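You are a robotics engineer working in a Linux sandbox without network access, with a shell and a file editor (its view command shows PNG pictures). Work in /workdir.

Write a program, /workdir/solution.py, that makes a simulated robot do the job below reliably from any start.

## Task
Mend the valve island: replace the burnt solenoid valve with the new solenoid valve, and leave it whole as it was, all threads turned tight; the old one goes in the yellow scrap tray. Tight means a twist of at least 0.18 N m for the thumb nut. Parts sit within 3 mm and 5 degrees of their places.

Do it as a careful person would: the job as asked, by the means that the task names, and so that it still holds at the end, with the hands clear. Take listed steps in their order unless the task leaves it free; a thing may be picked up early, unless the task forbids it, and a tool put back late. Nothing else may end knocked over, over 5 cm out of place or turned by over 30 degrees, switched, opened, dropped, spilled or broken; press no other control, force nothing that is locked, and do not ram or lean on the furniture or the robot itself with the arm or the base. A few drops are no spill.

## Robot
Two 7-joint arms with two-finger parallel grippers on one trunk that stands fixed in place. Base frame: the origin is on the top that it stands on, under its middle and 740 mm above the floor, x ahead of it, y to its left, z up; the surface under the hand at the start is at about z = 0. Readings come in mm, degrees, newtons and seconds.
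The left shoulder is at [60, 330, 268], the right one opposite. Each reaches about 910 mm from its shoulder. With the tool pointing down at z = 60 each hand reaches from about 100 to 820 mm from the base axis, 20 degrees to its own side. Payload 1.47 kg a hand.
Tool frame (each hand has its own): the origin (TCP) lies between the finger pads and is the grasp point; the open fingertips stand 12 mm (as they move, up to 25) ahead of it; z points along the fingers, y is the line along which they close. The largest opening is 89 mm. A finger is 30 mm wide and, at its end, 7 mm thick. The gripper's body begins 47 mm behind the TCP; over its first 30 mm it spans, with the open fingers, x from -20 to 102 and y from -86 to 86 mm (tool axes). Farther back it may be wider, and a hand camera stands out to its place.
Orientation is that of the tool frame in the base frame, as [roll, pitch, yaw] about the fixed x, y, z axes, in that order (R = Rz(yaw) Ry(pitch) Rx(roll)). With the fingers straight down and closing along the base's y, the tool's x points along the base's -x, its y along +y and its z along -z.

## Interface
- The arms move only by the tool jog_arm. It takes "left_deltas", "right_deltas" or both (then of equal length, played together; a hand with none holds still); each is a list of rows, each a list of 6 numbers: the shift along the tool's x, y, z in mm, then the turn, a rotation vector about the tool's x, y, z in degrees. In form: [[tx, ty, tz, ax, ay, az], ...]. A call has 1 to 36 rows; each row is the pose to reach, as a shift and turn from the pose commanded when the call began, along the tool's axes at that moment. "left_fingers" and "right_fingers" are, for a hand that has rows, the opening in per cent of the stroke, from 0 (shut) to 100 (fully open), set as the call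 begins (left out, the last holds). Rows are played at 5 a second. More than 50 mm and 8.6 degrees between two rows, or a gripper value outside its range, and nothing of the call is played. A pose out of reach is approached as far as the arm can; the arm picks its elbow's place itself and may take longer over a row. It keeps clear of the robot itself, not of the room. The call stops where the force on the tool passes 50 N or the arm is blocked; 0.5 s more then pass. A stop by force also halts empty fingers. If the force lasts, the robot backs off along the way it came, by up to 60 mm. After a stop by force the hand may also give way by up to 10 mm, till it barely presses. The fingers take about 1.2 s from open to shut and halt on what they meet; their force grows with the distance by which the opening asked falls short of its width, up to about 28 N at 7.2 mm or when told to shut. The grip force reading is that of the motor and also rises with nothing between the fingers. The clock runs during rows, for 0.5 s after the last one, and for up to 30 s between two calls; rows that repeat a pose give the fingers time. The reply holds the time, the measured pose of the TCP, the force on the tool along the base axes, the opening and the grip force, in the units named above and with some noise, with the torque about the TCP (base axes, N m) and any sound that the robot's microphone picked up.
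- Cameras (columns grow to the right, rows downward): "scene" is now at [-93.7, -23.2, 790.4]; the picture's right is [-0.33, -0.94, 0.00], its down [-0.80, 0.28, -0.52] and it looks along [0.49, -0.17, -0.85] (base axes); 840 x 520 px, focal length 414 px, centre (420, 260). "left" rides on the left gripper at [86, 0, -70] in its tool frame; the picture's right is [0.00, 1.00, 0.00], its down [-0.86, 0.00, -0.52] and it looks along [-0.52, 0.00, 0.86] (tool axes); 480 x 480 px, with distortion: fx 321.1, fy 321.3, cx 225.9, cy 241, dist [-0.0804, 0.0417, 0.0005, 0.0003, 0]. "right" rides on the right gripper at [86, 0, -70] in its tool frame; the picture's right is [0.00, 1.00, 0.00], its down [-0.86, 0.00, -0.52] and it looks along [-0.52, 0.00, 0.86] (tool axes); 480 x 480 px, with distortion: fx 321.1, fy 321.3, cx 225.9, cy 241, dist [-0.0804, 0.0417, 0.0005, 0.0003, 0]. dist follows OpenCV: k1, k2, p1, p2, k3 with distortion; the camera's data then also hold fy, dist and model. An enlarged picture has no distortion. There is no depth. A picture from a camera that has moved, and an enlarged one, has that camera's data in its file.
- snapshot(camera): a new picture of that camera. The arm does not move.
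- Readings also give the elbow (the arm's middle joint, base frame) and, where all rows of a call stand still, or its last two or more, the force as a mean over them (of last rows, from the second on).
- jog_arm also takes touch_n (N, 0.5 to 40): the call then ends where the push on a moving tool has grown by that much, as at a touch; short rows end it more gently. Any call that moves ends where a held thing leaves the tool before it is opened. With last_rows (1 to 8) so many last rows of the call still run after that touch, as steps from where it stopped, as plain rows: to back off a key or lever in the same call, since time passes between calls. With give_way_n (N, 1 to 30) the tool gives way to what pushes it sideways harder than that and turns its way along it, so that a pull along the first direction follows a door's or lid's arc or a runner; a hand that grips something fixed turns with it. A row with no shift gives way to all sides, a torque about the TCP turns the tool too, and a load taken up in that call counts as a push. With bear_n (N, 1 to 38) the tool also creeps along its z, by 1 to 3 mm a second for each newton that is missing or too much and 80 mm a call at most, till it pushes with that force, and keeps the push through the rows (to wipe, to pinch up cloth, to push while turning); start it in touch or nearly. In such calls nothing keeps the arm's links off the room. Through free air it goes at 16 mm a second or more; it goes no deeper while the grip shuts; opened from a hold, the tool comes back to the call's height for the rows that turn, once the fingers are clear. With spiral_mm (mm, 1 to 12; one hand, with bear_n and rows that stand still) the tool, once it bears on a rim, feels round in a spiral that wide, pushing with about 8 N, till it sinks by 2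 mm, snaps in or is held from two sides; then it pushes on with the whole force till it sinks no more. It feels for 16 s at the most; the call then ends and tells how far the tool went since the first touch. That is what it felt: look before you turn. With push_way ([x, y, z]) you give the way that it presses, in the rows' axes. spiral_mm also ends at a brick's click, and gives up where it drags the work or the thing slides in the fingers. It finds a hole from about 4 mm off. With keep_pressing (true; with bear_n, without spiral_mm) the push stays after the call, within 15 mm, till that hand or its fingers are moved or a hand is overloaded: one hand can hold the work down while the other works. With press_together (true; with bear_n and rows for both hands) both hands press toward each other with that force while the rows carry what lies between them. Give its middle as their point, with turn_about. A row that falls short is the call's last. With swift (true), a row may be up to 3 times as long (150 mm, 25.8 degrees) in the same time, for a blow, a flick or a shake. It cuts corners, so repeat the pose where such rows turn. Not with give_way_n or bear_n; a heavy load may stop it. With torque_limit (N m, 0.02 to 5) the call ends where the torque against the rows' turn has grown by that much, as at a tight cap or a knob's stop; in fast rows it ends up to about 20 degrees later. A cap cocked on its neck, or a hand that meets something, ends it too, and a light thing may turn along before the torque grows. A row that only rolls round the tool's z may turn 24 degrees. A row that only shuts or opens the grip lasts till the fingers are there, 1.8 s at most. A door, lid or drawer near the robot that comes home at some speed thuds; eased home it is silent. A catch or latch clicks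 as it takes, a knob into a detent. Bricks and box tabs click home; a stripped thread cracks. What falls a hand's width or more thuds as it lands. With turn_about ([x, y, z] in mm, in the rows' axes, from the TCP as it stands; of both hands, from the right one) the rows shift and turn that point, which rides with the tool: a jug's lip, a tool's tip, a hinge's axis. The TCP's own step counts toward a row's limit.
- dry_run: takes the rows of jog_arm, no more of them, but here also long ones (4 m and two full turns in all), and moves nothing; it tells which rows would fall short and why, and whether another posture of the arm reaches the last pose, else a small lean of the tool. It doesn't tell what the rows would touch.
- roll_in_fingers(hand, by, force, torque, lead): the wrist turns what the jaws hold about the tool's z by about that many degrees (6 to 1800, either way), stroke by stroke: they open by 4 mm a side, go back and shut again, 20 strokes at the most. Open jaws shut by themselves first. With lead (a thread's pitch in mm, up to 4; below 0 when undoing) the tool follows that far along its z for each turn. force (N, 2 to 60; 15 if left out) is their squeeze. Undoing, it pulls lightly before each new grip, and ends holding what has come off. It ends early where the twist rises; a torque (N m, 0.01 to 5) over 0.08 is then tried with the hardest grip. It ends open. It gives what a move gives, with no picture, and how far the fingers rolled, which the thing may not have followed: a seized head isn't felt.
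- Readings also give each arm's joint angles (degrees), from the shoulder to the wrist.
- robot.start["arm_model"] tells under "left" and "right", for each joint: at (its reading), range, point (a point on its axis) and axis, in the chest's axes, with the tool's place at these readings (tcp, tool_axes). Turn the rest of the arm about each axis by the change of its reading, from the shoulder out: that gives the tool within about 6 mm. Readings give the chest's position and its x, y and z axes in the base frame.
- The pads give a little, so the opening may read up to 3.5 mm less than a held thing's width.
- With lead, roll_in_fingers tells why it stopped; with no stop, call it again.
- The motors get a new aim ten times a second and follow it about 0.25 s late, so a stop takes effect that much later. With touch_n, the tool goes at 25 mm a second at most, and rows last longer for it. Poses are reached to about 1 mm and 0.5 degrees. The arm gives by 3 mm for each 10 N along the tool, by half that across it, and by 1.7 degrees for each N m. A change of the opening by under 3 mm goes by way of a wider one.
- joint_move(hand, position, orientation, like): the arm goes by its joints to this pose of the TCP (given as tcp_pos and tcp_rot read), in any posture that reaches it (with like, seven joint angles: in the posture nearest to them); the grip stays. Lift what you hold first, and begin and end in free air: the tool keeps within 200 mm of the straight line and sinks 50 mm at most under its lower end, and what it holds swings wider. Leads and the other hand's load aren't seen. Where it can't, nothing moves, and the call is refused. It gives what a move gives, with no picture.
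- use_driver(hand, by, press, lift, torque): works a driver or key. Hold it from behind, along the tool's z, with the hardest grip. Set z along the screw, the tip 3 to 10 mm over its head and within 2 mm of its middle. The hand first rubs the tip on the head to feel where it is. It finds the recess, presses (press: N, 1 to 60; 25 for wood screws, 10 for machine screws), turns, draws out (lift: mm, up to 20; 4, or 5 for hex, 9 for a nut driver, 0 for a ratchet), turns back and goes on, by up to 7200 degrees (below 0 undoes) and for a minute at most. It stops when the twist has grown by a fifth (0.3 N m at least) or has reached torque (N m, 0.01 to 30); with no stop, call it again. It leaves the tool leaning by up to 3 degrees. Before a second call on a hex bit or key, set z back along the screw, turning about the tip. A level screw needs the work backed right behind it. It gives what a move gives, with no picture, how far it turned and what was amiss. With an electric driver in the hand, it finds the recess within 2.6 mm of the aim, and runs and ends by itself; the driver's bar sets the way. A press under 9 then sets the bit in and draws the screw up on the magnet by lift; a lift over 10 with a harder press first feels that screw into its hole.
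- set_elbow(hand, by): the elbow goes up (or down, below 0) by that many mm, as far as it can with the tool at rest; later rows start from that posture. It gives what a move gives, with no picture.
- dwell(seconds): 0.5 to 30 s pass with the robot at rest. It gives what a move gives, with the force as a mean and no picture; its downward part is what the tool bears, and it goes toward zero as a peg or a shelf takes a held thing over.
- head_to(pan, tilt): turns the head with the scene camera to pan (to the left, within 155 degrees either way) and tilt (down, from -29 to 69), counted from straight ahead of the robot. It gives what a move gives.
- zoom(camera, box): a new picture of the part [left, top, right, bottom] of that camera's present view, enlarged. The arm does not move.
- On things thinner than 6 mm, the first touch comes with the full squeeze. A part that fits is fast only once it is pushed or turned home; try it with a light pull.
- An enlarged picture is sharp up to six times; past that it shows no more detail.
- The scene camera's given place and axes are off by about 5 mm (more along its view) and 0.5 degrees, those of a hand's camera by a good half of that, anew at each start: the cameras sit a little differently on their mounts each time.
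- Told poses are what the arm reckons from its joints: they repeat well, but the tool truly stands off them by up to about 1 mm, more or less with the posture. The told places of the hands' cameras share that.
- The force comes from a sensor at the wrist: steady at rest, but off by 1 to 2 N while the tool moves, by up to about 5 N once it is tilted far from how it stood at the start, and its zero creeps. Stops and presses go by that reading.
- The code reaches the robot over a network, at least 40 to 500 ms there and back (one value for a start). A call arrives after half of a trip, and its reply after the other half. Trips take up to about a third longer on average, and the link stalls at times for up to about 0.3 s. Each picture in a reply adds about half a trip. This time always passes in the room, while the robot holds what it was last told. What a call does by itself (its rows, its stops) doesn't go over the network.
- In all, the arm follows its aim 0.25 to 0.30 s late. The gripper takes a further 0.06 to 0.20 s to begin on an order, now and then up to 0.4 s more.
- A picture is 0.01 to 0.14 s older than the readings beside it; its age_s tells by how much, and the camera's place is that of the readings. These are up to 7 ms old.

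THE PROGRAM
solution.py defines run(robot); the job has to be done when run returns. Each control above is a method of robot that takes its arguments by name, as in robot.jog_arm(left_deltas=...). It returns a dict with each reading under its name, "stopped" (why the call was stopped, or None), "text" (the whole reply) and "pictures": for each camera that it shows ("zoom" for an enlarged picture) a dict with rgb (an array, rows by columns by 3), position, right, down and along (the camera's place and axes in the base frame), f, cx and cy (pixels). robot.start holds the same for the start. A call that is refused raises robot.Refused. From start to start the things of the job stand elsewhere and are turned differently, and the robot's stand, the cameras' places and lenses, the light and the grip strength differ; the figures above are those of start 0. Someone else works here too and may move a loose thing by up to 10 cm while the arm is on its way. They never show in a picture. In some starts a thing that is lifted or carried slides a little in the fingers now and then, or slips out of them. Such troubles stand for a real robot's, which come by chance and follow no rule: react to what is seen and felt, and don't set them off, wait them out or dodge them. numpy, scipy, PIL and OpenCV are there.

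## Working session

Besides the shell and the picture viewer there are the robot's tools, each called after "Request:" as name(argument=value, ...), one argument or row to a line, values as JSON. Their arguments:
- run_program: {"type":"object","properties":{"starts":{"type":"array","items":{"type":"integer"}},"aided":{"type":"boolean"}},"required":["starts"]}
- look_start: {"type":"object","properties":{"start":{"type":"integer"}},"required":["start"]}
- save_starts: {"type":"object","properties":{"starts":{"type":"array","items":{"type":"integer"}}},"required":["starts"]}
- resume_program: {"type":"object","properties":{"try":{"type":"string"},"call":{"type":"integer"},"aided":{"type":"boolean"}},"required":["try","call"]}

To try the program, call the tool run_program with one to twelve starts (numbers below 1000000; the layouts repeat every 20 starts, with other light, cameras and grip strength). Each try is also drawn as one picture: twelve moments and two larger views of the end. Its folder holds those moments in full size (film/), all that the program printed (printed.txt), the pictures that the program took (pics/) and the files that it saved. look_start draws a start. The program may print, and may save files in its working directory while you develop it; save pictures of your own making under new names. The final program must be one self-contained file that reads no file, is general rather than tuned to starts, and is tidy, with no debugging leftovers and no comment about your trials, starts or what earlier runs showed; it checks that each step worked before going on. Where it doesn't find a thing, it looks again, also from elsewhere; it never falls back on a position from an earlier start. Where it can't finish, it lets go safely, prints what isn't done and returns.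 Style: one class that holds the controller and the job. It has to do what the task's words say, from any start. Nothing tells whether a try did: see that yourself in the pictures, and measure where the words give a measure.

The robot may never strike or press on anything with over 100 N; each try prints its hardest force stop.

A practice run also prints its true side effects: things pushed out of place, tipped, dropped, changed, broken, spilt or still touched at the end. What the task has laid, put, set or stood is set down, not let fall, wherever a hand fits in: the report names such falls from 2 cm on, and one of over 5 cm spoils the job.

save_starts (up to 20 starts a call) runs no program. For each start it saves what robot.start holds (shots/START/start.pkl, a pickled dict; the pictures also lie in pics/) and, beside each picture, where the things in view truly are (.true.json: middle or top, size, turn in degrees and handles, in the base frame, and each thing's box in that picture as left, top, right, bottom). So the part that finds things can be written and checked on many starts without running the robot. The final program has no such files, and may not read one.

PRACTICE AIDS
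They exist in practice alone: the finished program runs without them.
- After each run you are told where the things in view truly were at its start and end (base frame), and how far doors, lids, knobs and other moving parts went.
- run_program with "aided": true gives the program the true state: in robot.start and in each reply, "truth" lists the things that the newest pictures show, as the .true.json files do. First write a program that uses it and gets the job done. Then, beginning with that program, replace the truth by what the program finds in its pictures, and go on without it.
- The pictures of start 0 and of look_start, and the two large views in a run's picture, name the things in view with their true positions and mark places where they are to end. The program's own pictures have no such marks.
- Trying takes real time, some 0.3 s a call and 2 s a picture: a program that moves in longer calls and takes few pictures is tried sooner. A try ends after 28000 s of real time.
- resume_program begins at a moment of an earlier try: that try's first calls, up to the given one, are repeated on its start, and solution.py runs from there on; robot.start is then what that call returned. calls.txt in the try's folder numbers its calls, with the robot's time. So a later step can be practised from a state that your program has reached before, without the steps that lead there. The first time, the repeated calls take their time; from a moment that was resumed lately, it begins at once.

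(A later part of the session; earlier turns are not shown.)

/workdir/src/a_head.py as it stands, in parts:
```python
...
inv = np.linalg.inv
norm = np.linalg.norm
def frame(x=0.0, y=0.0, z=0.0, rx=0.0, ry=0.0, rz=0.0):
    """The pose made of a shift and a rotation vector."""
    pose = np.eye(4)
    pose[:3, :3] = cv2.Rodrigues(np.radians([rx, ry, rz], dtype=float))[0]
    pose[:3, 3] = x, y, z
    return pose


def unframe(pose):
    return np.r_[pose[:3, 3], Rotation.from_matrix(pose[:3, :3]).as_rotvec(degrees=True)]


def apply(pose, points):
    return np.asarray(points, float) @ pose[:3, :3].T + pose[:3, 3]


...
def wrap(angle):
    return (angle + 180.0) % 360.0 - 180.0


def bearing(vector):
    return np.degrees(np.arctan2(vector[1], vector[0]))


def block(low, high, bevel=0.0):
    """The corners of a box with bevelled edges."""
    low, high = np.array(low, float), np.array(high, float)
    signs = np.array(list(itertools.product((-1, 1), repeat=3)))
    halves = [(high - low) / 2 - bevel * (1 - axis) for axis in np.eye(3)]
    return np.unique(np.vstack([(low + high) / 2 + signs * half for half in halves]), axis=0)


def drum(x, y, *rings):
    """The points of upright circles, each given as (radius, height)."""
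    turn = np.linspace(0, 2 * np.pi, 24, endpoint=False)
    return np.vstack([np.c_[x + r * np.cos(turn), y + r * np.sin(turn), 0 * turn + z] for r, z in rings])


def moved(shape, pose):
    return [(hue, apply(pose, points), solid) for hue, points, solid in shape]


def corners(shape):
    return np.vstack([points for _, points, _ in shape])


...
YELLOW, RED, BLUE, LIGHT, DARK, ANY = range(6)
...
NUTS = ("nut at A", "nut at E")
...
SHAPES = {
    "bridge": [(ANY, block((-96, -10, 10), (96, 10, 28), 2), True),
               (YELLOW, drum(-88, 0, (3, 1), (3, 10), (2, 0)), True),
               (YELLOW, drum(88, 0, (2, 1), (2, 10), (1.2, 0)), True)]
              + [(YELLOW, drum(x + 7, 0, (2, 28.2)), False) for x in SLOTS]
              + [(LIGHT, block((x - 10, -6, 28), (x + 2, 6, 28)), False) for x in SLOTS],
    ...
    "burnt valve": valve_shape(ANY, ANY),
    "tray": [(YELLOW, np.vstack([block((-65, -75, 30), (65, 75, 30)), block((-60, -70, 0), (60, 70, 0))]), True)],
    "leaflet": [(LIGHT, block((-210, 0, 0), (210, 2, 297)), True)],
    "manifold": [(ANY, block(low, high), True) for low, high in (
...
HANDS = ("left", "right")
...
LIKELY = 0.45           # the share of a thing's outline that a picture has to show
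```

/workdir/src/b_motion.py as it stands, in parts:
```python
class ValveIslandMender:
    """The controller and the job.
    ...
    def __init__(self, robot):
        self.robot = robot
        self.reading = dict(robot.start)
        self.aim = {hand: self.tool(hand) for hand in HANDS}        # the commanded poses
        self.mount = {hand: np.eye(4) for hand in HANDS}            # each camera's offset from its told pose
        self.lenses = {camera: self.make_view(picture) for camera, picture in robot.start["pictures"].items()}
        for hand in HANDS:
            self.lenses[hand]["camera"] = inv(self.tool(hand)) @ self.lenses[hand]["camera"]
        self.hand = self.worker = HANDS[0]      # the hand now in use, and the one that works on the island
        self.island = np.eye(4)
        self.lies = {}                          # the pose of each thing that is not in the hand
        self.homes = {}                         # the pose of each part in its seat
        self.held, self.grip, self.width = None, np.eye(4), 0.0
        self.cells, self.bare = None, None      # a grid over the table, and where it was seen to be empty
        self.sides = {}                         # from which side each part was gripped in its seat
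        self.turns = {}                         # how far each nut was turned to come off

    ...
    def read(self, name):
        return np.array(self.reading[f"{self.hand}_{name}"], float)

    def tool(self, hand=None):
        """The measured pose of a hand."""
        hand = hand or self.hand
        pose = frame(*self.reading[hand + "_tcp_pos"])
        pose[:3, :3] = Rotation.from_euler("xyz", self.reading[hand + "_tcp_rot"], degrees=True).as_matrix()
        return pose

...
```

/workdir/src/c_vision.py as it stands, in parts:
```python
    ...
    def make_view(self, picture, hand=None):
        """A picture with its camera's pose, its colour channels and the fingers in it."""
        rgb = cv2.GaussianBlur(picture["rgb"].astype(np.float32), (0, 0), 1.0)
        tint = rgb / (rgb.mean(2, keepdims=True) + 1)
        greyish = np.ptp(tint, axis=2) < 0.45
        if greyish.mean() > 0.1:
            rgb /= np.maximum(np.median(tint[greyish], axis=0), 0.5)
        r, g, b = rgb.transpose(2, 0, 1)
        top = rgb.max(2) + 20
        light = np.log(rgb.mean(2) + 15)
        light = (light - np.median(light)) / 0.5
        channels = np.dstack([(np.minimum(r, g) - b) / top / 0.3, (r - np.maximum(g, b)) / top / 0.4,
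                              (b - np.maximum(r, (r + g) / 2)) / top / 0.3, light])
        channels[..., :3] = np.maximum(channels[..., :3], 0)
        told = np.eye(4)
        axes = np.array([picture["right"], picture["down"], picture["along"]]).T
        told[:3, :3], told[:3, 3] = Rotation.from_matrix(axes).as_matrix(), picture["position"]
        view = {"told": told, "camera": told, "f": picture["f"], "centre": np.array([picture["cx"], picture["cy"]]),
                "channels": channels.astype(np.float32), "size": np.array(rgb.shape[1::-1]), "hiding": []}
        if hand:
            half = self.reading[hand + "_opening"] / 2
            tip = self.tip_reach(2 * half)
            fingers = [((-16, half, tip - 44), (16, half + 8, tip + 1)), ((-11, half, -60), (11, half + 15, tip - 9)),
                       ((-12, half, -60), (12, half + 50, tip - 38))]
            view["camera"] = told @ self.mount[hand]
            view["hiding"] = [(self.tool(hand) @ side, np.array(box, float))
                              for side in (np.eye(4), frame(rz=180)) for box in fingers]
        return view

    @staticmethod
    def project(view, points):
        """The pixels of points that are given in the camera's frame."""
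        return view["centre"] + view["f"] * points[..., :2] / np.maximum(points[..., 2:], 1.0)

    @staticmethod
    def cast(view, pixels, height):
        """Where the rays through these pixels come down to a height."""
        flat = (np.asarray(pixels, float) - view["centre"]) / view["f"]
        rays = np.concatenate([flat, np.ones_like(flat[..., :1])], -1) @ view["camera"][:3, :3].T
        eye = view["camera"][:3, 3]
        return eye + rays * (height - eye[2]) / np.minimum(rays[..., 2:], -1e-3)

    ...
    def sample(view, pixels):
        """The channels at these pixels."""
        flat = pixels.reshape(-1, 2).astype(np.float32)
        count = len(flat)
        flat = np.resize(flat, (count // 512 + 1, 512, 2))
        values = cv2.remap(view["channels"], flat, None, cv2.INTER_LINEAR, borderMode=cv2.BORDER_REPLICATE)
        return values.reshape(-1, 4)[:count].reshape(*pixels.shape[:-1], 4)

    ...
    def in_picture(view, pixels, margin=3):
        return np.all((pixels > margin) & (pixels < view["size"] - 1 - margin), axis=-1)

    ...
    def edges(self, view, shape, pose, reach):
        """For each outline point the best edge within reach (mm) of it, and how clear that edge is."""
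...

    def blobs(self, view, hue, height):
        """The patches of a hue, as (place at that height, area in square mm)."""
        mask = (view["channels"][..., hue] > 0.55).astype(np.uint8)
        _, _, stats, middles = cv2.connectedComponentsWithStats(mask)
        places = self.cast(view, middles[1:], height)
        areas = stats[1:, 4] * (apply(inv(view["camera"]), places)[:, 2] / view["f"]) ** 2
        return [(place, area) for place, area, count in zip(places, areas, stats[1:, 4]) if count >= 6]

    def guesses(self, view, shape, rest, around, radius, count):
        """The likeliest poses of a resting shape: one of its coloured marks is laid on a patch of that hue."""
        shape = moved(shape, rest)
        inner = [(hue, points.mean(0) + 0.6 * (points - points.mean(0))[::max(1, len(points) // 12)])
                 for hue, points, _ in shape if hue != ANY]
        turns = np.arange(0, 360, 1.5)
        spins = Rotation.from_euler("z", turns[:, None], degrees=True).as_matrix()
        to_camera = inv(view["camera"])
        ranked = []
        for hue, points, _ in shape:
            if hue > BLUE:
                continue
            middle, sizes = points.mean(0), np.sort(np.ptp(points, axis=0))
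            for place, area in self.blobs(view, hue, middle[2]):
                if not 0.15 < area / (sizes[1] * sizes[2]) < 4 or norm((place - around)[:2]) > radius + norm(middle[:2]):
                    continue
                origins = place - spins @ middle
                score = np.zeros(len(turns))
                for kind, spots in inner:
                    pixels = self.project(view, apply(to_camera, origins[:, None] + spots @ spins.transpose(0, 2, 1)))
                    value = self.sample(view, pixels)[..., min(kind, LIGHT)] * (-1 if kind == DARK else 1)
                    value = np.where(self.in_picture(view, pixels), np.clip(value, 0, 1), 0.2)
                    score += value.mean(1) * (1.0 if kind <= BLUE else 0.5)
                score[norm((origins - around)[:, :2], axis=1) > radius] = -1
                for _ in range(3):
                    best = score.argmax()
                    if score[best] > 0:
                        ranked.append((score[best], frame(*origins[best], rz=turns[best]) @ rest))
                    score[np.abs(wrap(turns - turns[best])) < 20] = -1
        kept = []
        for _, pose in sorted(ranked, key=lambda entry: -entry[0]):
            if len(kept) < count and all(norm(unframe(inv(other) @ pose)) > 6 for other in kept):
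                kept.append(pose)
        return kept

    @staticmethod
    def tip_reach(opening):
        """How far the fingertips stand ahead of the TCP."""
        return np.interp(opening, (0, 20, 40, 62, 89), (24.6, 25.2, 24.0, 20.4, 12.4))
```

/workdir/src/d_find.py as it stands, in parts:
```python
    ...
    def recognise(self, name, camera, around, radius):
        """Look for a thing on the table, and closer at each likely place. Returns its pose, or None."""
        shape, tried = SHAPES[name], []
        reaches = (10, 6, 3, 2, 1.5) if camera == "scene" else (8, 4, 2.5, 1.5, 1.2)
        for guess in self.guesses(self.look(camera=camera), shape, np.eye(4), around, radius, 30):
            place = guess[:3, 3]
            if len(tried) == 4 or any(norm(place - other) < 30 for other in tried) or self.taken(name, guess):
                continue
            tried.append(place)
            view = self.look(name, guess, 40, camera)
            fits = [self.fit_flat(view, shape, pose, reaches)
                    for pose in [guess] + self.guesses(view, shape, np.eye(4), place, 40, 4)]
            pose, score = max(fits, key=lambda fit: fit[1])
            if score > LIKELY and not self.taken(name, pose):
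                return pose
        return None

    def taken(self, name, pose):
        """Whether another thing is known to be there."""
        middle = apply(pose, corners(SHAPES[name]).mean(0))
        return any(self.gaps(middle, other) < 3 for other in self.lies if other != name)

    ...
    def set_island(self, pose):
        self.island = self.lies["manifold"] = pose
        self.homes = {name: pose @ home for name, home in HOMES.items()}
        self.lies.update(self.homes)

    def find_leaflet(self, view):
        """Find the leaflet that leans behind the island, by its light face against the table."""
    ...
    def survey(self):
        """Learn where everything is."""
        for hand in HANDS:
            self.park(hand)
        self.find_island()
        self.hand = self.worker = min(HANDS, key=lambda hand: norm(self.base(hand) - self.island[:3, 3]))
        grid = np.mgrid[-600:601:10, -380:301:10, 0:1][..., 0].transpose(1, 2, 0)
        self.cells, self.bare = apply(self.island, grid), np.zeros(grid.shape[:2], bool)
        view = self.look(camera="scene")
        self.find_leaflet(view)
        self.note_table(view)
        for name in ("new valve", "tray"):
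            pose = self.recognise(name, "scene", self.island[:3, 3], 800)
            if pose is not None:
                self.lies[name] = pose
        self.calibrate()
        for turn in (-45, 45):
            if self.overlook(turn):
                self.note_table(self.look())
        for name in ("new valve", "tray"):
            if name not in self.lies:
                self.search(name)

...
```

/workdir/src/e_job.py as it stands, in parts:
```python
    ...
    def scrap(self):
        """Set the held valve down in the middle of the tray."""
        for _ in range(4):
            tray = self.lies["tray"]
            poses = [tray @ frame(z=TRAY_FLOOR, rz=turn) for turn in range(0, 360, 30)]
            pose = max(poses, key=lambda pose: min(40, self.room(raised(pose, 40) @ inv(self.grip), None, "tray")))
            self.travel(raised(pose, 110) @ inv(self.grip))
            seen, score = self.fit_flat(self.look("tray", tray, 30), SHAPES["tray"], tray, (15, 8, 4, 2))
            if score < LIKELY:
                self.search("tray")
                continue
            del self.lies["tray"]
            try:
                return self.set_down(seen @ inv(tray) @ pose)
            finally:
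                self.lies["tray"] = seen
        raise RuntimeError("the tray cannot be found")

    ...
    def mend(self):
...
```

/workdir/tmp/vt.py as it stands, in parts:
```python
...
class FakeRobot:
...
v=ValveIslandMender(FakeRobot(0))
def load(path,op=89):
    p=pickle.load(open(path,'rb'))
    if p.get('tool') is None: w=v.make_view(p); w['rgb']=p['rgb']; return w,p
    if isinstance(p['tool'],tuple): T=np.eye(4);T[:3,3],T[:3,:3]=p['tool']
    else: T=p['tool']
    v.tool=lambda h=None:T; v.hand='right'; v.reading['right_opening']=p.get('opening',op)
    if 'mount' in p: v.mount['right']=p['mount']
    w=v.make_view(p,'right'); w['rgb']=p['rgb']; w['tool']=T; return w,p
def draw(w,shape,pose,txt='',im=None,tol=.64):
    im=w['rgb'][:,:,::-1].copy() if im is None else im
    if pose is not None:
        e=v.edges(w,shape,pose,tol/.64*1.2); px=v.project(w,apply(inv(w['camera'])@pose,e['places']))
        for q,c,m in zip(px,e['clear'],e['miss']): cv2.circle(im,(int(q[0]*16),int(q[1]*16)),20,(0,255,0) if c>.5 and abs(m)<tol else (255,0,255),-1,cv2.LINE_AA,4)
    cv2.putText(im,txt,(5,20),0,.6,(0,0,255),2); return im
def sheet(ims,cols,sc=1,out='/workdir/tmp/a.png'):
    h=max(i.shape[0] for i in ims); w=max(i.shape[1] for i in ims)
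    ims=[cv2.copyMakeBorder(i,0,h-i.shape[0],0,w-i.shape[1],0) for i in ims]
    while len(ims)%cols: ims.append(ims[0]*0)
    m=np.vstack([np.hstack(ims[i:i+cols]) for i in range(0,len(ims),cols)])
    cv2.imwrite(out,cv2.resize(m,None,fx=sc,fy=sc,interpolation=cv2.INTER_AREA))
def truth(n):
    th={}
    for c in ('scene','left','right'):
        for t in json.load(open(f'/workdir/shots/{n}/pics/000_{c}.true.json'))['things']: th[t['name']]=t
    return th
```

View /workdir/tmp/a.png

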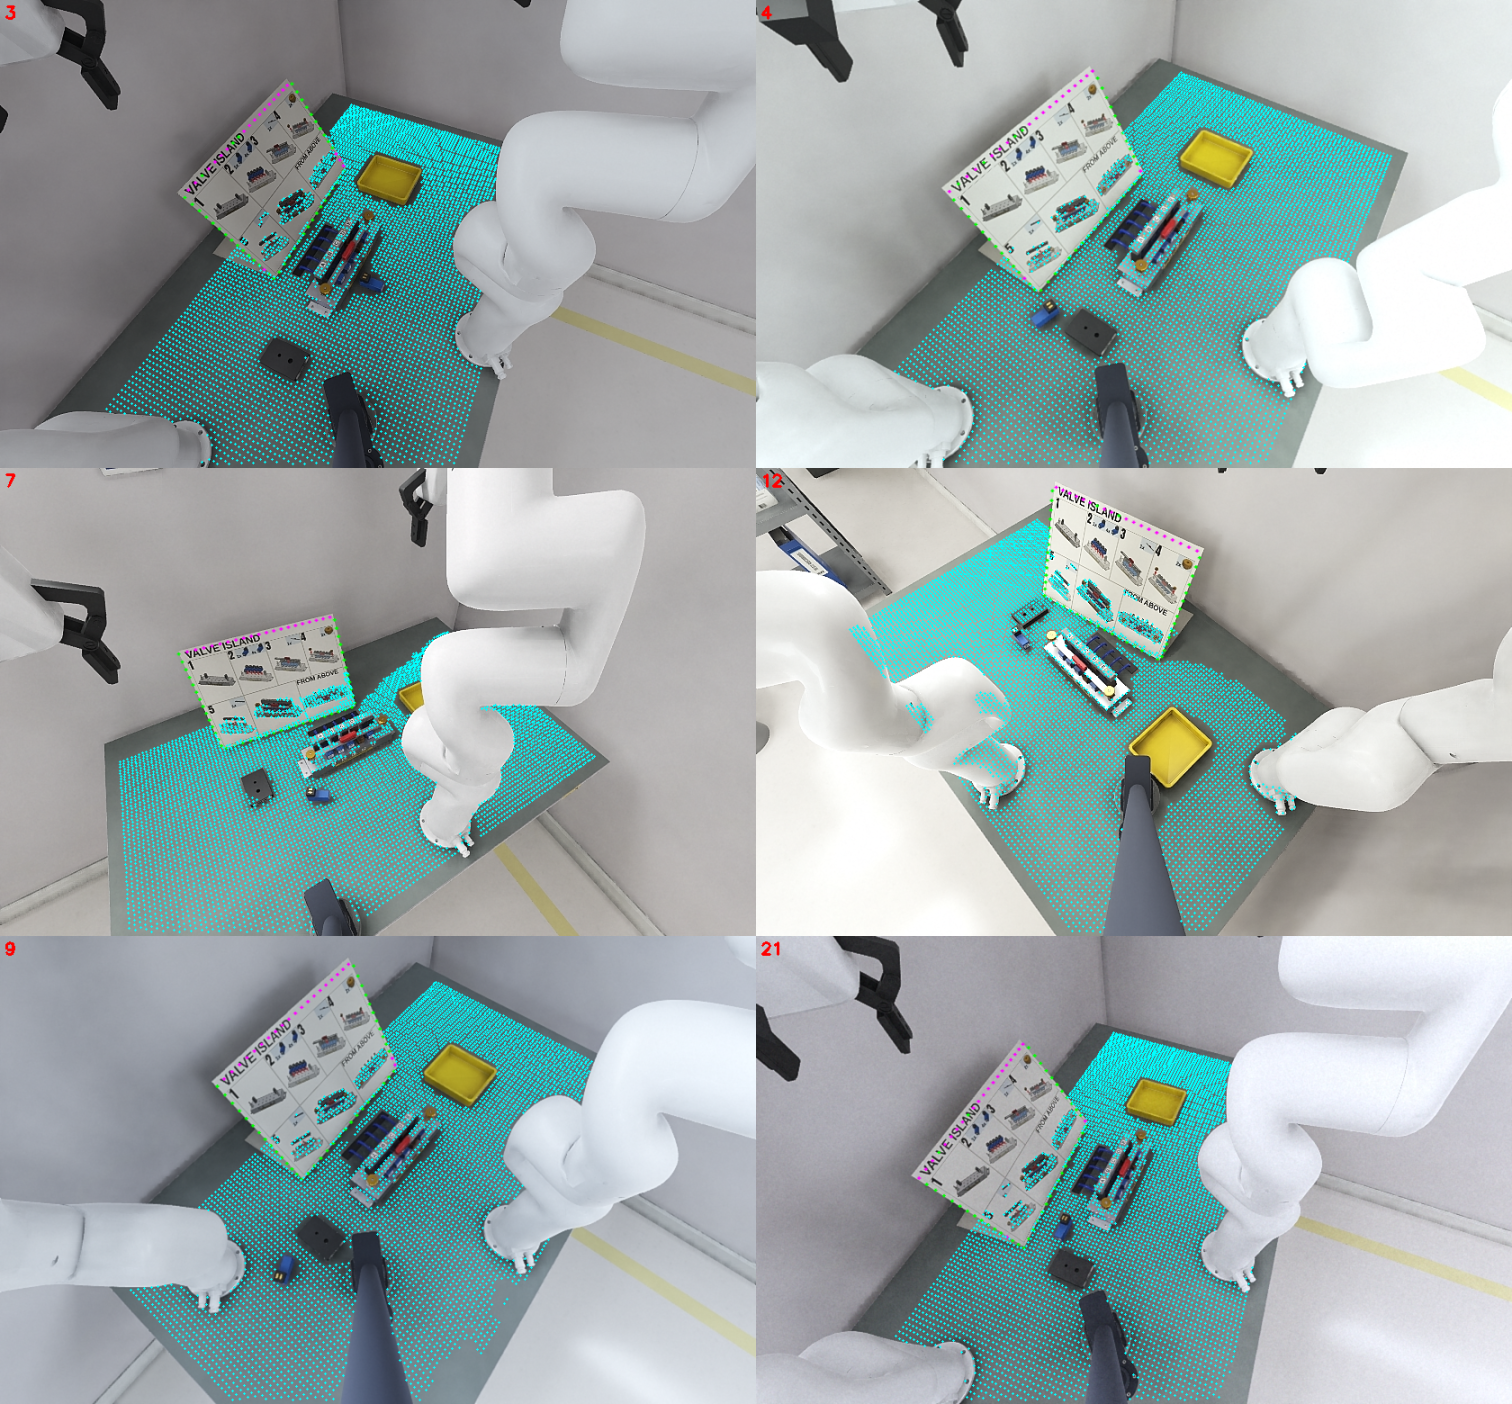

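```bash
cd /workdir && python3 - <<'EOF'
p='/workdir/src/c_vision.py'; s=open(p).read()
a=s.index('    def guesses('); b=s.index('    @staticmethod\n    def tip_reach')
s=s[:a]+'''    def guesses(self, view, shape, rest, around, radius, count):
        """The likeliest poses of a resting shape: one of its coloured marks is laid on a patch of that hue."""
        shape = moved(shape, rest)
        probes = []
        for hue, points, _ in shape:
            middle = points.mean(0)
            spokes = (points - middle)[::max(1, len(points) // 12)]
            outside = spokes * [1, 1, 0] * (1 + 7 / np.maximum(norm(spokes[:, :2], axis=1, keepdims=True), 1))
            weight = np.sqrt(np.ptp(points, axis=0).max()) * (1.0 if hue <= BLUE else 0.3)
            if hue != ANY and middle[2] > 8:
                probes.append((hue, middle + np.array([0.4 * spokes, 0.8 * spokes, outside]), weight))
        turns = np.arange(0, 360, 2.0)
        spins = Rotation.from_euler("z", turns[:, None], degrees=True).as_matrix()
        patches = {hue: self.patches(view, hue) for hue in (YELLOW, RED, BLUE)}
        ranked = []
        for hue, points, _ in shape:
            middle, sizes = points.mean(0), np.sort(np.ptp(points, axis=0))
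            for pixel, count_px in patches.get(hue, []) if sizes[1] > 10 else []:
                place = self.cast(view, pixel, middle[2])
                area = count_px * (apply(inv(view["camera"]), place)[2] / view["f"]) ** 2
                if not 0.15 < area / (sizes[1] * sizes[2]) < 3 or norm((place - around)[:2]) > radius + norm(middle[:2]):
                    continue
                origins = place - spins @ middle
                score = np.zeros(len(turns))
                for kind, spots, weight in probes:
                    spots = origins[:, None, None] + np.einsum("tij,knj->tkni", spins, spots)
                    pixels = self.project(view, apply(inv(view["camera"]), spots))
                    value = self.sample(view, pixels)[..., min(kind, LIGHT)] * (-1 if kind == DARK else 1)
                    value = np.where(self.in_picture(view, pixels), np.clip(value, 0, 1), 0.2)
                    score += weight * value.mean(2) @ [0.5, 0.5, -0.7]
                score[norm((origins - around)[:, :2], axis=1) > radius] = -1
                for _ in range(4):
                    best = score.argmax()
                    if score[best] > 0:
                        ranked.append((score[best], frame(*origins[best], rz=turns[best]) @ rest))
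                    score[np.abs(wrap(turns - turns[best])) < 25] = -1
        kept = []
        for _, pose in sorted(ranked, key=lambda entry: -entry[0]):
            if len(kept) < count and all(norm(unframe(inv(other) @ pose)) > 6 for other in kept):
                kept.append(pose)
        return kept

'''+s[b:]
a=s.index('    def blobs('); b=s.index('    def guesses(')
s=s[:a]+'''    @staticmethod
    def patches(view, hue):
        """The patches of a hue, as (middle, number of pixels)."""
        _, _, stats, middles = cv2.connectedComponentsWithStats((view["channels"][..., hue] > 0.55).astype(np.uint8))
        return [(middle, count) for middle, count in zip(middles[1:], stats[1:, 4]) if count >= 6]

'''+s[b:]
s=s.replace("count_px","pixel_count")
open(p,'w').write(s)
p='/workdir/src/a_head.py'; s=open(p).read()
s=s.replace("(210, 2, 297)","(210, 2, 310)")
open(p,'w').write(s)
EOF
cat > tmp/t5.py <<'EOF'
exec(open('/workdir/tmp/vt.py').read())
ims=[]
for n in (3,4,7,12,9,21,0,2,6,8,10,13,14,15,16,17,18,19,11):
    T=truth(n%20); m=ValveIslandMender(FakeRobot(n%20)); P=lambda k:frame(*T[k]['centre'][:2],rz=T[k]['yaw'])
    if os.path.exists(f'runs/014_start{n}'): p=pickle.load(open(f'runs/014_start{n}/scene.pkl','rb'))
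    else: p=FakeRobot(n).start['pictures']['scene']
    m.lenses['scene']=m.make_view(p)
    def call(c,camera,box):
        l,t,r,b=box; k=520/(b-t); q=dict(p); q['rgb']=cv2.resize(p['rgb'][t:b,l:r],None,fx=k,fy=k,interpolation=cv2.INTER_CUBIC); q['f']=p['f']*k; q['cx']=(p['cx']-l+.5)*k-.5; q['cy']=(p['cy']-t+.5)*k-.5
        global last; last=q
        return {'pictures':{'zoom':q}}
    m.call=call; ff=m.fit_flat; log=[]
    def fit_flat(*a):
        r=ff(*a); log.append(round(r[1],2)); return r
    m.fit_flat=fit_flat; print(n,end=' ')
    for k,tn in(('island','clamp bar'),('new valve','new solenoid valve'),('tray','scrap tray')):
        log.clear(); t=time.time(); q=m.recognise(k,'scene',np.zeros(3),1000)
        print(k,None if q is None else unframe(inv(P(tn))@q)[[0,1,5]].round(),[float(x) for x in sorted(log)[::-1][:3]],len(log),round(time.time()-t,1),end=' | ')
        if k=='island': m.set_island(P(tn) if q is None else q); m.find_leaflet(m.lenses['scene'])
        if k!='tray':
            w=m.make_view(last); w['rgb']=last['rgb']; ims.append(draw(w,SHAPES[k],q,str(n),tol=1.2))
    print()
sheet(ims[:24],6,.55)
EOF
python3 tmp/t5.py
```

```text
3 island [ 1. -1. -0.] [0.55, 0.55, 0.35] 5 1.1 | new valve [ 1. -2. -1.] [0.71, 0.7, 0.7] 5 0.9 | tray None [0.34, 0.34, 0.3] 10 1.0 | 
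4 island [2. 0. 0.] [0.59, 0.59, 0.33] 5 1.5 | new valve [ 2. -2.  3.] [0.8, 0.76, 0.76] 5 0.7 | tray None [0.4, 0.39, 0.3] 10 0.9 | 
7 island [-8.  3.  0.] [0.46, 0.45, 0.28] 5 1.2 | new valve [-5.  7. -1.] [0.79, 0.74, 0.73] 5 0.8 | tray None [0.07, 0.06, 0.04] 10 0.8 | 
12 island [-8. 11. -0.] [0.45, 0.45, 0.27] 5 1.2 | new valve [10. 10.  0.] [0.69, 0.68, 0.67] 5 0.8 | tray None [0.39, 0.39, 0.36] 5 0.6 | 
9 island [7. 4. 0.] [0.58, 0.58, 0.34] 5 1.1 | new valve [ 1. -6.  1.] [0.81, 0.8, 0.8] 5 0.7 | tray [ 10.   6. 171.] [0.48, 0.47, 0.44] 5 0.5 | 
21 island [ 5. -3. -0.] [0.55, 0.54, 0.34] 5 1.0 | new valve [ 1.  3. -2.] [0.76, 0.76, 0.75] 5 0.7 | tray [  6.  -2. 170.] [0.48, 0.48, 0.35] 5 0.6 | 
0 island [-3. -3. -1.] [0.6, 0.59, 0.35] 5 1.4 | new valve [-3.  2. -3.] [0.86, 0.85, 0.8] 5 0.8 | tray None [0.42, 0.42, 0.41] 10 0.8 | 
2 island [ 1.  4. -1.] [0.51, 0.51, 0.35] 5 1.2 | new valve [-6.  4. -5.] [0.79, 0.77, 0.76] 5 0.7 | tray None [0.33, 0.33, 0.33] 6 0.7 | 
6 island [28.  6.  0.] [0.46, 0.46, 0.29] 5 1.4 | new valve [ 18. -23.  -2.] [0.83, 0.83, 0.32] 5 1.0 | tray None [0.22, 0.22, 0.21] 10 0.9 | 
8 island [ 6.  3. -1.] [0.47, 0.46, 0.34] 5 1.1 | new valve [-5. -2. -1.] [0.88, 0.88, 0.32] 10 1.3 | tray None [0.37, 0.37, 0.31] 10 0.8 | 
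10 island [3. 7. 0.] [0.58, 0.58, 0.29] 5 1.0 | new valve [6. 2. 1.] [0.8, 0.8, 0.47] 5 0.7 | tray None [0.38, 0.38, 0.34] 10 1.0 | 
13 island [ 4. -1.  0.] [0.6, 0.6, 0.34] 5 1.1 | new valve [-3. -1.  1.] [0.82, 0.81, 0.81] 5 0.7 | tray [  3.   1. 173.] [0.51, 0.51, 0.44] 5 0.5 | 
14 island [ 7.  2. -0.] [0.47, 0.46, 0.36] 5 1.3 | new valve [ 6.  1. -2.] [0.83, 0.45, 0.43] 5 0.7 | tray None [0.3, 0.3, 0.23] 10 0.9 | 
15 island [-1. -1. -0.] [0.55, 0.54, 0.35] 5 1.2 | new valve [ 0.  2. -1.] [0.86, 0.85, 0.5] 5 0.7 | tray None [0.28, 0.28, 0.27] 10 1.0 | 
16 island [-3. -5.  0.] [0.54, 0.54, 0.31] 5 1.2 | new valve [ 1. -2. -3.] [0.66, 0.65, 0.65] 5 0.7 | tray [-7. -5.  7.] [0.49, 0.48, 0.47] 5 0.6 | 
17 island [4. 7. 0.] [0.59, 0.59, 0.34] 5 1.8 | new valve [2. 6. 3.] [0.82, 0.8, 0.8] 5 0.7 | tray None [0.45, 0.45, 0.42] 5 0.7 | 
18 island [11.  6. -1.] [0.52, 0.51, 0.28] 5 1.2 | new valve [-3.  9.  3.] [0.81, 0.8, 0.37] 5 0.8 | tray None [0.29, 0.29, 0.26] 10 1.0 | 
19 island [-13.  13.   1.] [0.54, 0.54, 0.37] 5 1.3 | new valve [14. 11.  1.] [0.87, 0.87, 0.87] 5 0.7 | tray None [0.44, 0.44, 0.38] 10 1.0 | 
11 island [-2. -3.  0.] [0.56, 0.55, 0.36] 5 1.2 | new valve [-3. -0. -2.] [0.81, 0.8, 0.8] 5 0.8 | tray [-4. -3.  8.] [0.5, 0.5, 0.46] 5 0.6 | 
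```

View /workdir/tmp/a.png

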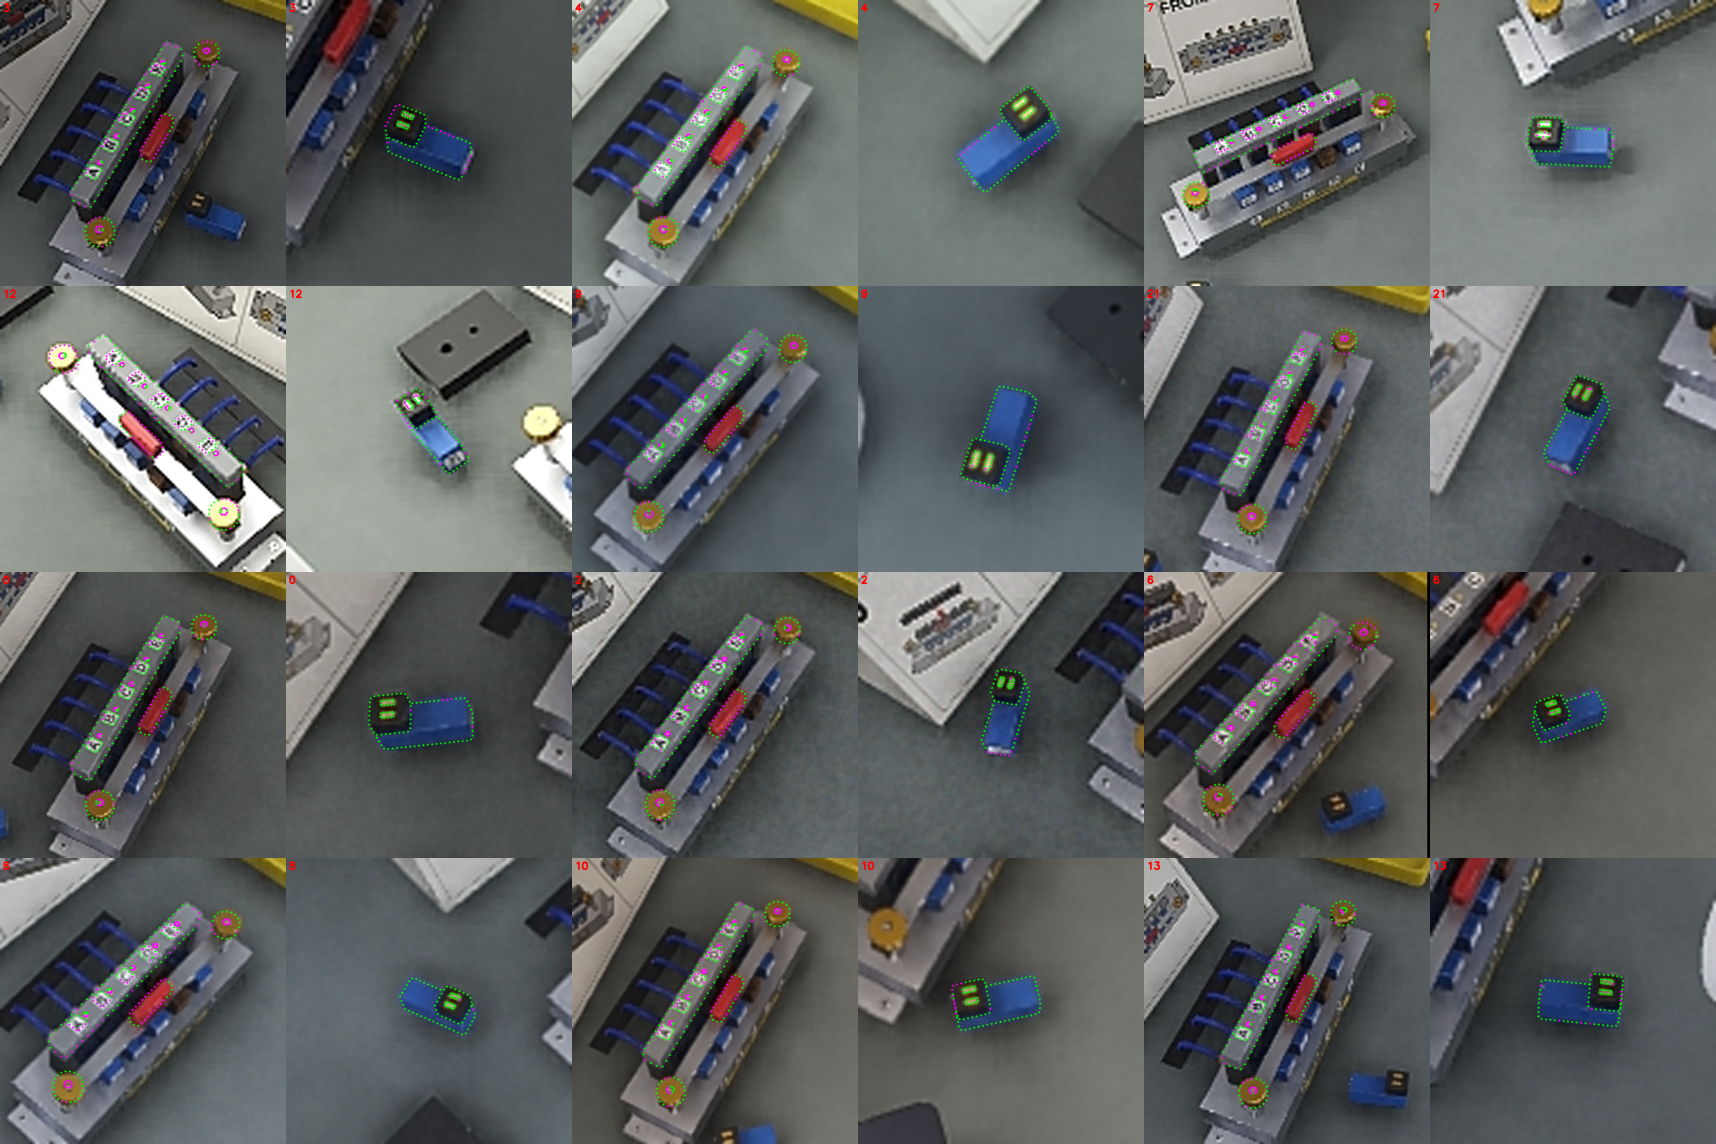

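```bash
cd /workdir && cat > tmp/t6.py <<'EOF'
exec(open('/workdir/tmp/vt.py').read())
w,p=load('runs/011_start0/tray.pkl',70)
P=frame(537,-340,rz=-45); ims=[draw(w,SHAPES['tray'],P,'true',tol=2)]
q,s=v.fit_flat(w,SHAPES['tray'],P,(15,8,4,2)); print(unframe(inv(P)@q),s); ims.append(draw(w,SHAPES['tray'],q,'fit',tol=1.6))
m=(w['channels'][...,0]>.55).astype(np.uint8); c=max(cv2.findContours(m,0,1)[0],key=len)[:,0]
L=apply(inv(P),v.cast(w,c,30)); print(L.min(0),L.max(0),cv2.minAreaRect(L[:,:2].astype(np.float32)))
sheet(ims,2,1.3)
EOF
python3 tmp/t6.py
```

```text
[-3.15 -1.75  0.    0.    0.    0.26] 0.5528370227899638
[-68.92 -77.34  30.  ] [68.43 80.47 30.  ] ((-0.24771881103515625, 1.58441162109375), (157.82687377929688, 137.30604553222656), 89.96578216552734)
```

View /workdir/tmp/a.png

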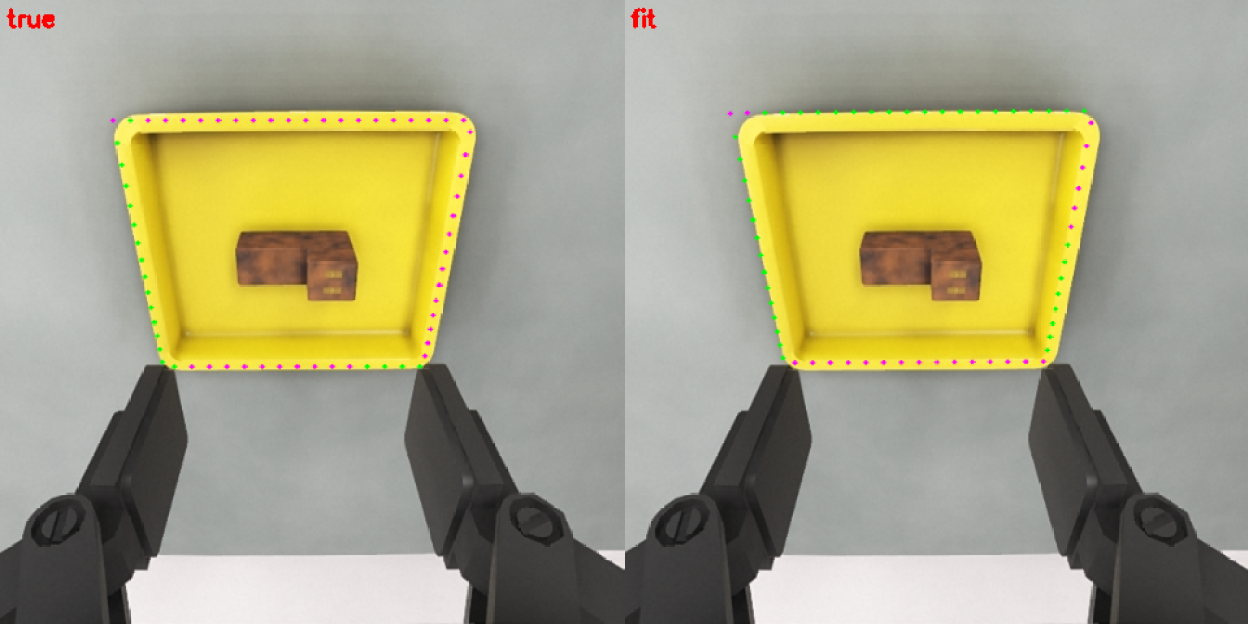

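```bash
cd /workdir && python3 - <<'EOF'
p='/workdir/src/a_head.py'; s=open(p).read()
s=s.replace('''np.vstack([block((-65, -75, 30), (65, 75, 30)), block((-60, -70, 0), (60, 70, 0))])''','''np.vstack([drum(x, y, (10, 30), (4, 0)) for x in (-58.5, 58.5) for y in (-68.5, 68.5)])''')
open(p,'w').write(s)
p='/workdir/src/b_motion.py'; s=open(p).read()
s=s.replace("""        self.mount = {hand: np.eye(4) for hand in HANDS}            # each camera's offset from its told pose
""","""        self.mount = {camera: np.eye(4) for camera in (*HANDS, "scene")}    # how each camera is off its told pose
""")
open(p,'w').write(s)
p='/workdir/src/c_vision.py'; s=open(p).read()
s=s.replace('''view = {"told": told, "camera": told, "f"''','''view = {"told": told, "camera": told @ self.mount[hand or "scene"], "f"''')
s=s.replace('''            view["camera"] = told @ self.mount[hand]\n''','')
open(p,'w').write(s)
p='/workdir/src/d_find.py'; s=open(p).read()
s=s.replace('''        reaches = (10, 6, 3, 2, 1.5) if camera == "scene" else (8, 4, 2.5, 1.5, 1.2)
''','''        reaches = (25, 20, 12, 6, 4) if name == "tray" else (10, 6, 3, 2, 1.8 if camera == "scene" else 1.2)
''')
s=s.replace('''        self.calibrate()
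        for turn''','''        glimpsed = self.island
        self.calibrate()
        shift = frame(*(self.island - glimpsed)[:3, 3])
        self.mount["scene"] = inv(view["told"]) @ shift @ view["told"]
        self.cells = apply(shift, self.cells)
        self.lies.update({name: shift @ self.lies[name] for name in ("leaflet", "new valve", "tray") if name in self.lies})
        for turn''')
s=s.replace("if score > LIKELY and not self.taken(name, pose):","if score > (0.35 if name == \"island\" else 0.55) and not self.taken(name, pose):")
open(p,'w').write(s)
p='/workdir/src/e_job.py'; s=open(p).read()
s=s.replace("tray, (15, 8, 4, 2))","tray, (20, 12, 6, 4))")
open(p,'w').write(s)
EOF
cat > src/z_dev.py <<'EOF'


# ================= development wrapper (not part of the final program)
import pickle, sys, time, traceback
np.set_printoptions(precision=2, suppress=True, linewidth=200)
TRUE = {"bridge": "contact bridge", "bar": "clamp bar", "new valve": "new solenoid valve", "burnt valve": "burnt solenoid valve",
        NUTS[0]: "thumb nut", NUTS[1]: "thumb nut", "tray": "scrap tray", "island": "clamp bar"}


class Dev(ValveIslandMender):
    n = 0
    def __init__(s, robot):
        s.log = open("log.txt", "w", buffering=1); s.last_pic = None; s.last_name = None; s.k = 0
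        super().__init__(robot)
    def loc(s, pose):
        u = inv(s.island) @ pose
        return f"{u[:3, 3].round(1)} h{bearing(u[:3, 0]):.1f} t{np.degrees(np.arccos(min(1, abs(u[2, 2])))):.1f}"
    def call(s, control, **a):
        who = "/".join(f.name for f in traceback.extract_stack()[:-1] if f.name not in ("<module>", "run", "mend", "<lambda>", "play", "carry", "run_path", "_run_module_code", "_run_code", "_run_module_as_main"))
        s.n += 1
        try:
            r = super().call(control, **a)
        except Exception as e:
            s.log.write(f"#{s.n} {who} {control} REFUSED {e}\n"); raise
        if control in ("zoom", "snapshot"):
            p = dict(next(iter(r["pictures"].values()))); c = a["camera"]
            p.update(tool=s.tool(c) if c in HANDS else None, opening=s.reading.get(c + "_opening"), mount=s.mount[c], truth=r.get("truth"),
                     lies=dict(s.lies), held=s.held, grip=s.grip, island=s.island)
            s.last_pic = p; s.k = 0
            ok, p2 = cv2.imencode(".png", p["rgb"]); pickle.dump({**p, "rgb": p2}, open(f"v{s.n:03d}.pkl", "wb"))
            s.log.write(f"#{s.n} {who} {c} {a.get('box')}\n")
        else:
            extra = " | ".join(l for l in r["text"].split("\n") if l and not l.startswith(("left_", "right_", "clock", "chest", "head", "truth")) and "allow a turn" not in l)
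            o = {k.split("_")[-1] if "fingers" in k else k: (round(v, 2) if isinstance(v, float) else v) for k, v in a.items() if "deltas" not in k and k not in ("position", "orientation", "like", "hand", "push_way")}
            s.log.write(f"#{s.n} t{r['clock']:.0f} {who} {s.hand[0]} {o or ''} {s.loc(s.tool())} F{(s.island[:3, :3].T @ s.read('ft_force')).round(1)} Tz{s.read('ft_torque')[2]} op{s.read('opening')} {extra[:170]}\n")
        return r
    def note(s, view, shape, guess, pose, score, kind):
        name = next((k for k, v in SHAPES.items() if v is shape), "?")
        t = [np.array(t["centre"]) for t in (s.last_pic or {}).get("truth") or [] if t["name"] == TRUE.get(name)]
        c = corners(shape); mid = apply(pose, (c.min(0) + c.max(0)) / 2) if name != "island" else apply(pose, [0, 0, 69])
        err = f" err{(s.island[:3, :3].T @ min((mid - x for x in t), key=norm)).round(1)}" if t else ""
        s.log.write(f"     {kind} {name} {score:.2f} d{unframe(inv(guess) @ pose).round(1)} at {s.loc(pose)}{err}\n")
        s.k += 1
        if s.k == 1 or score > s.best:
            s.best = score
            im = s.last_pic["rgb"][:, :, ::-1].copy()
            e = s.edges(view, shape, pose, 1.2); px = s.project(view, apply(inv(view["camera"]) @ pose, e["places"]))
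            for q, c, m in zip(px, e["clear"], e["miss"]):
                cv2.circle(im, (int(q[0] * 16), int(q[1] * 16)), 20, (0, 255, 0) if c > .5 and abs(m) < .64 else (255, 0, 255), -1, cv2.LINE_AA, 4)
            cv2.putText(im, f"{s.n} {name} {score:.2f}", (5, 20), 0, .6, (0, 0, 255), 2); cv2.imwrite(f"f{s.n:03d}.jpg", im)
    def fit_flat(s, view, shape, guess, *a):
        pose, score = super().fit_flat(view, shape, guess, *a); s.note(view, shape, guess, pose, score, "flat"); return pose, score
    def fit_free(s, view, shape, guess, *a):
        pose, score = super().fit_free(view, shape, guess, *a); s.note(view, shape, guess, pose, score, "free"); return pose, score
    def calibrate(s):
        super().calibrate(); s.log.write(f"     mount {unframe(s.mount[s.hand])} island {unframe(s.island)}\n")
    def choose_grasp(s, name):
        r = super().choose_grasp(name); s.log.write(f"     grasp {name} {r}\n"); return r


def run(robot):
    Dev(robot).mend()
EOF
cat > build.sh <<'EOF'
#!/bin/bash
cd /workdir
cat src/[a-y]_*.py > solution.py
if [ "$1" = dev ]; then cat src/z_dev.py >> solution.py; fi
python3 -m py_compile solution.py && rm -rf __pycache__; wc -l solution.py
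EOF
chmod +x build.sh; ./build.sh dev; python3 tmp/t5.py | sed 's/.*| tray/tray/' | head -19; python3 -m pyflakes solution.py 2>/dev/null; df -h /workdir | tail -1
python3 - <<'EOF'
p='/workdir/tmp/vt.py'; s=open(p).read()
s=s.replace("""    if p.get('tool') is None: w""","""    if p['rgb'].ndim<3: p['rgb']=cv2.imdecode(p['rgb'],1)
    if p.get('tool') is None and 'mount' in p: v.mount['scene']=p['mount']
    if p.get('tool') is None: w""")
open(p,'w').write(s)
EOF
```

```text
1145 solution.py
tray [  5.  -2. 175.] [0.7, 0.7, 0.36] 5 0.7 | 
tray [ 4.  3. -4.] [0.69, 0.64, 0.36] 5 0.6 | 
tray None [0.18, 0.18, 0.18] 10 1.0 | 
tray [-6. 13. -2.] [0.59, 0.58, 0.55] 5 0.7 | 
tray [ 8.  6. -5.] [0.71, 0.69, 0.67] 5 0.5 | 
tray [ 5. -4. -5.] [0.68, 0.35, 0.34] 5 0.5 | 
tray [-4. -4. -6.] [0.67, 0.63, 0.43] 5 0.6 | 
tray [4. 3. 6.] [0.66, 0.59, 0.33] 5 1.2 | 
tray [ 42.  10. -10.] [0.62, 0.46, 0.39] 5 0.6 | 
tray [10. -1.  5.] [0.63, 0.59, 0.32] 5 0.7 | 
tray [5. 8. 5.] [0.64, 0.49, 0.28] 5 0.6 | 
tray [  1.   1. 178.] [0.73, 0.73, 0.32] 5 0.6 | 
tray [  9.   2. 173.] [0.72, 0.71, 0.44] 5 0.7 | 
tray [ -1.  -1. 175.] [0.64, 0.64, 0.37] 5 1.0 | 
tray [ -7.  -5. 177.] [0.7, 0.7, 0.67] 5 0.7 | 
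tray [ 2.  8. -5.] [0.67, 0.63, 0.36] 5 0.6 | 
tray [20.  8.  5.] [0.63, 0.6, 0.28] 5 0.6 | 
tray [-18.  18.  -5.] [0.65, 0.64, 0.4] 5 0.5 | 
tray [  -4.   -3. -175.] [0.61, 0.52, 0.38] 5 0.5 | 
/dev/vda        252G  1.8G   80G   3% /
```

Request:
run_program(
  starts=[0],
  aided=true,
)

```text
start 0: the program ran to its end; ended at 804 s after 321 calls; force stops 0; side effects: none; picture: runs/016_start0/film.png
truly, at the start (base frame, mm): clamp bar middle [310.0, -143.0, 69.0], turned -45.0 degrees; solenoid valve middle [273.0, -89.0, 50.0], turned -45.0 degrees; solenoid valve middle [296.0, -112.0, 50.0], turned -45.0 degrees; solenoid valve middle [318.0, -134.0, 50.0], turned -45.0 degrees; new solenoid valve middle [271.0, 51.0, 25.0], turned -10.0 degrees; solenoid valve middle [363.0, -180.0, 50.0], turned -45.0 degrees; thumb nut middle [231.0, -64.0, 72.0], turned -45.0 degrees; thumb nut middle [389.0, -222.0, 72.0], turned -45.0 degrees; contact bridge middle [330.0, -122.0, 78.0], turned -45.0 degrees; burnt solenoid valve middle [341.0, -157.0, 50.0], turned -45.0 degrees; yellow scrap tray top [537.0, -340.0, 4.0], turned -45.0 degrees; leaflet middle [485.0, 79.0, 133.0], turned -44.0 degrees; scrap tray middle [537.0, -340.0, 15.0], turned -45.0 degrees; valve holder middle [134.0, 64.0, 8.0], turned -45.0 degrees
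truly, at the end (base frame, mm): clamp bar middle [309.0, -143.0, 69.0], turned -45.0 degrees; solenoid valve middle [273.0, -89.0, 50.0], turned -45.0 degrees; solenoid valve middle [296.0, -112.0, 50.0], turned -45.0 degrees; solenoid valve middle [318.0, -134.0, 50.0], turned -45.0 degrees; new solenoid valve middle [341.0, -157.0, 50.0], turned -45.0 degrees; solenoid valve middle [363.0, -180.0, 50.0], turned -45.0 degrees; thumb nut middle [231.0, -64.0, 72.0], turned -140.0 degrees; thumb nut middle [389.0, -222.0, 72.0], turned -6.0 degrees; contact bridge middle [330.0, -123.0, 78.0], turned -45.0 degrees; burnt solenoid valve middle [538.0, -341.0, 29.0], turned 136.0 degrees; yellow scrap tray top [537.0, -340.0, 4.0], turned -45.0 degrees; leaflet middle [485.0, 79.0, 133.0], turned -44.0 degrees; valve holder middle [134.0, 64.0, 8.0], turned -45.0 degrees; scrap tray middle [537.0, -340.0, 15.0], turned -45.0 degrees
Done: look round
Done: take the contact bridge off
Done: take the nut at A off
Done: take the nut at E off
Done: take the clamp bar off
Done: find the burnt valve
Done: put the burnt valve in the tray
Done: plug the new valve in
Done: lay the clamp bar on
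nut at A: twist 0.15 N m
Done: tighten the nut at A
nut at E: twist 0.10 N m
Done: tighten the nut at E
Done: plug the contact bridge on
```

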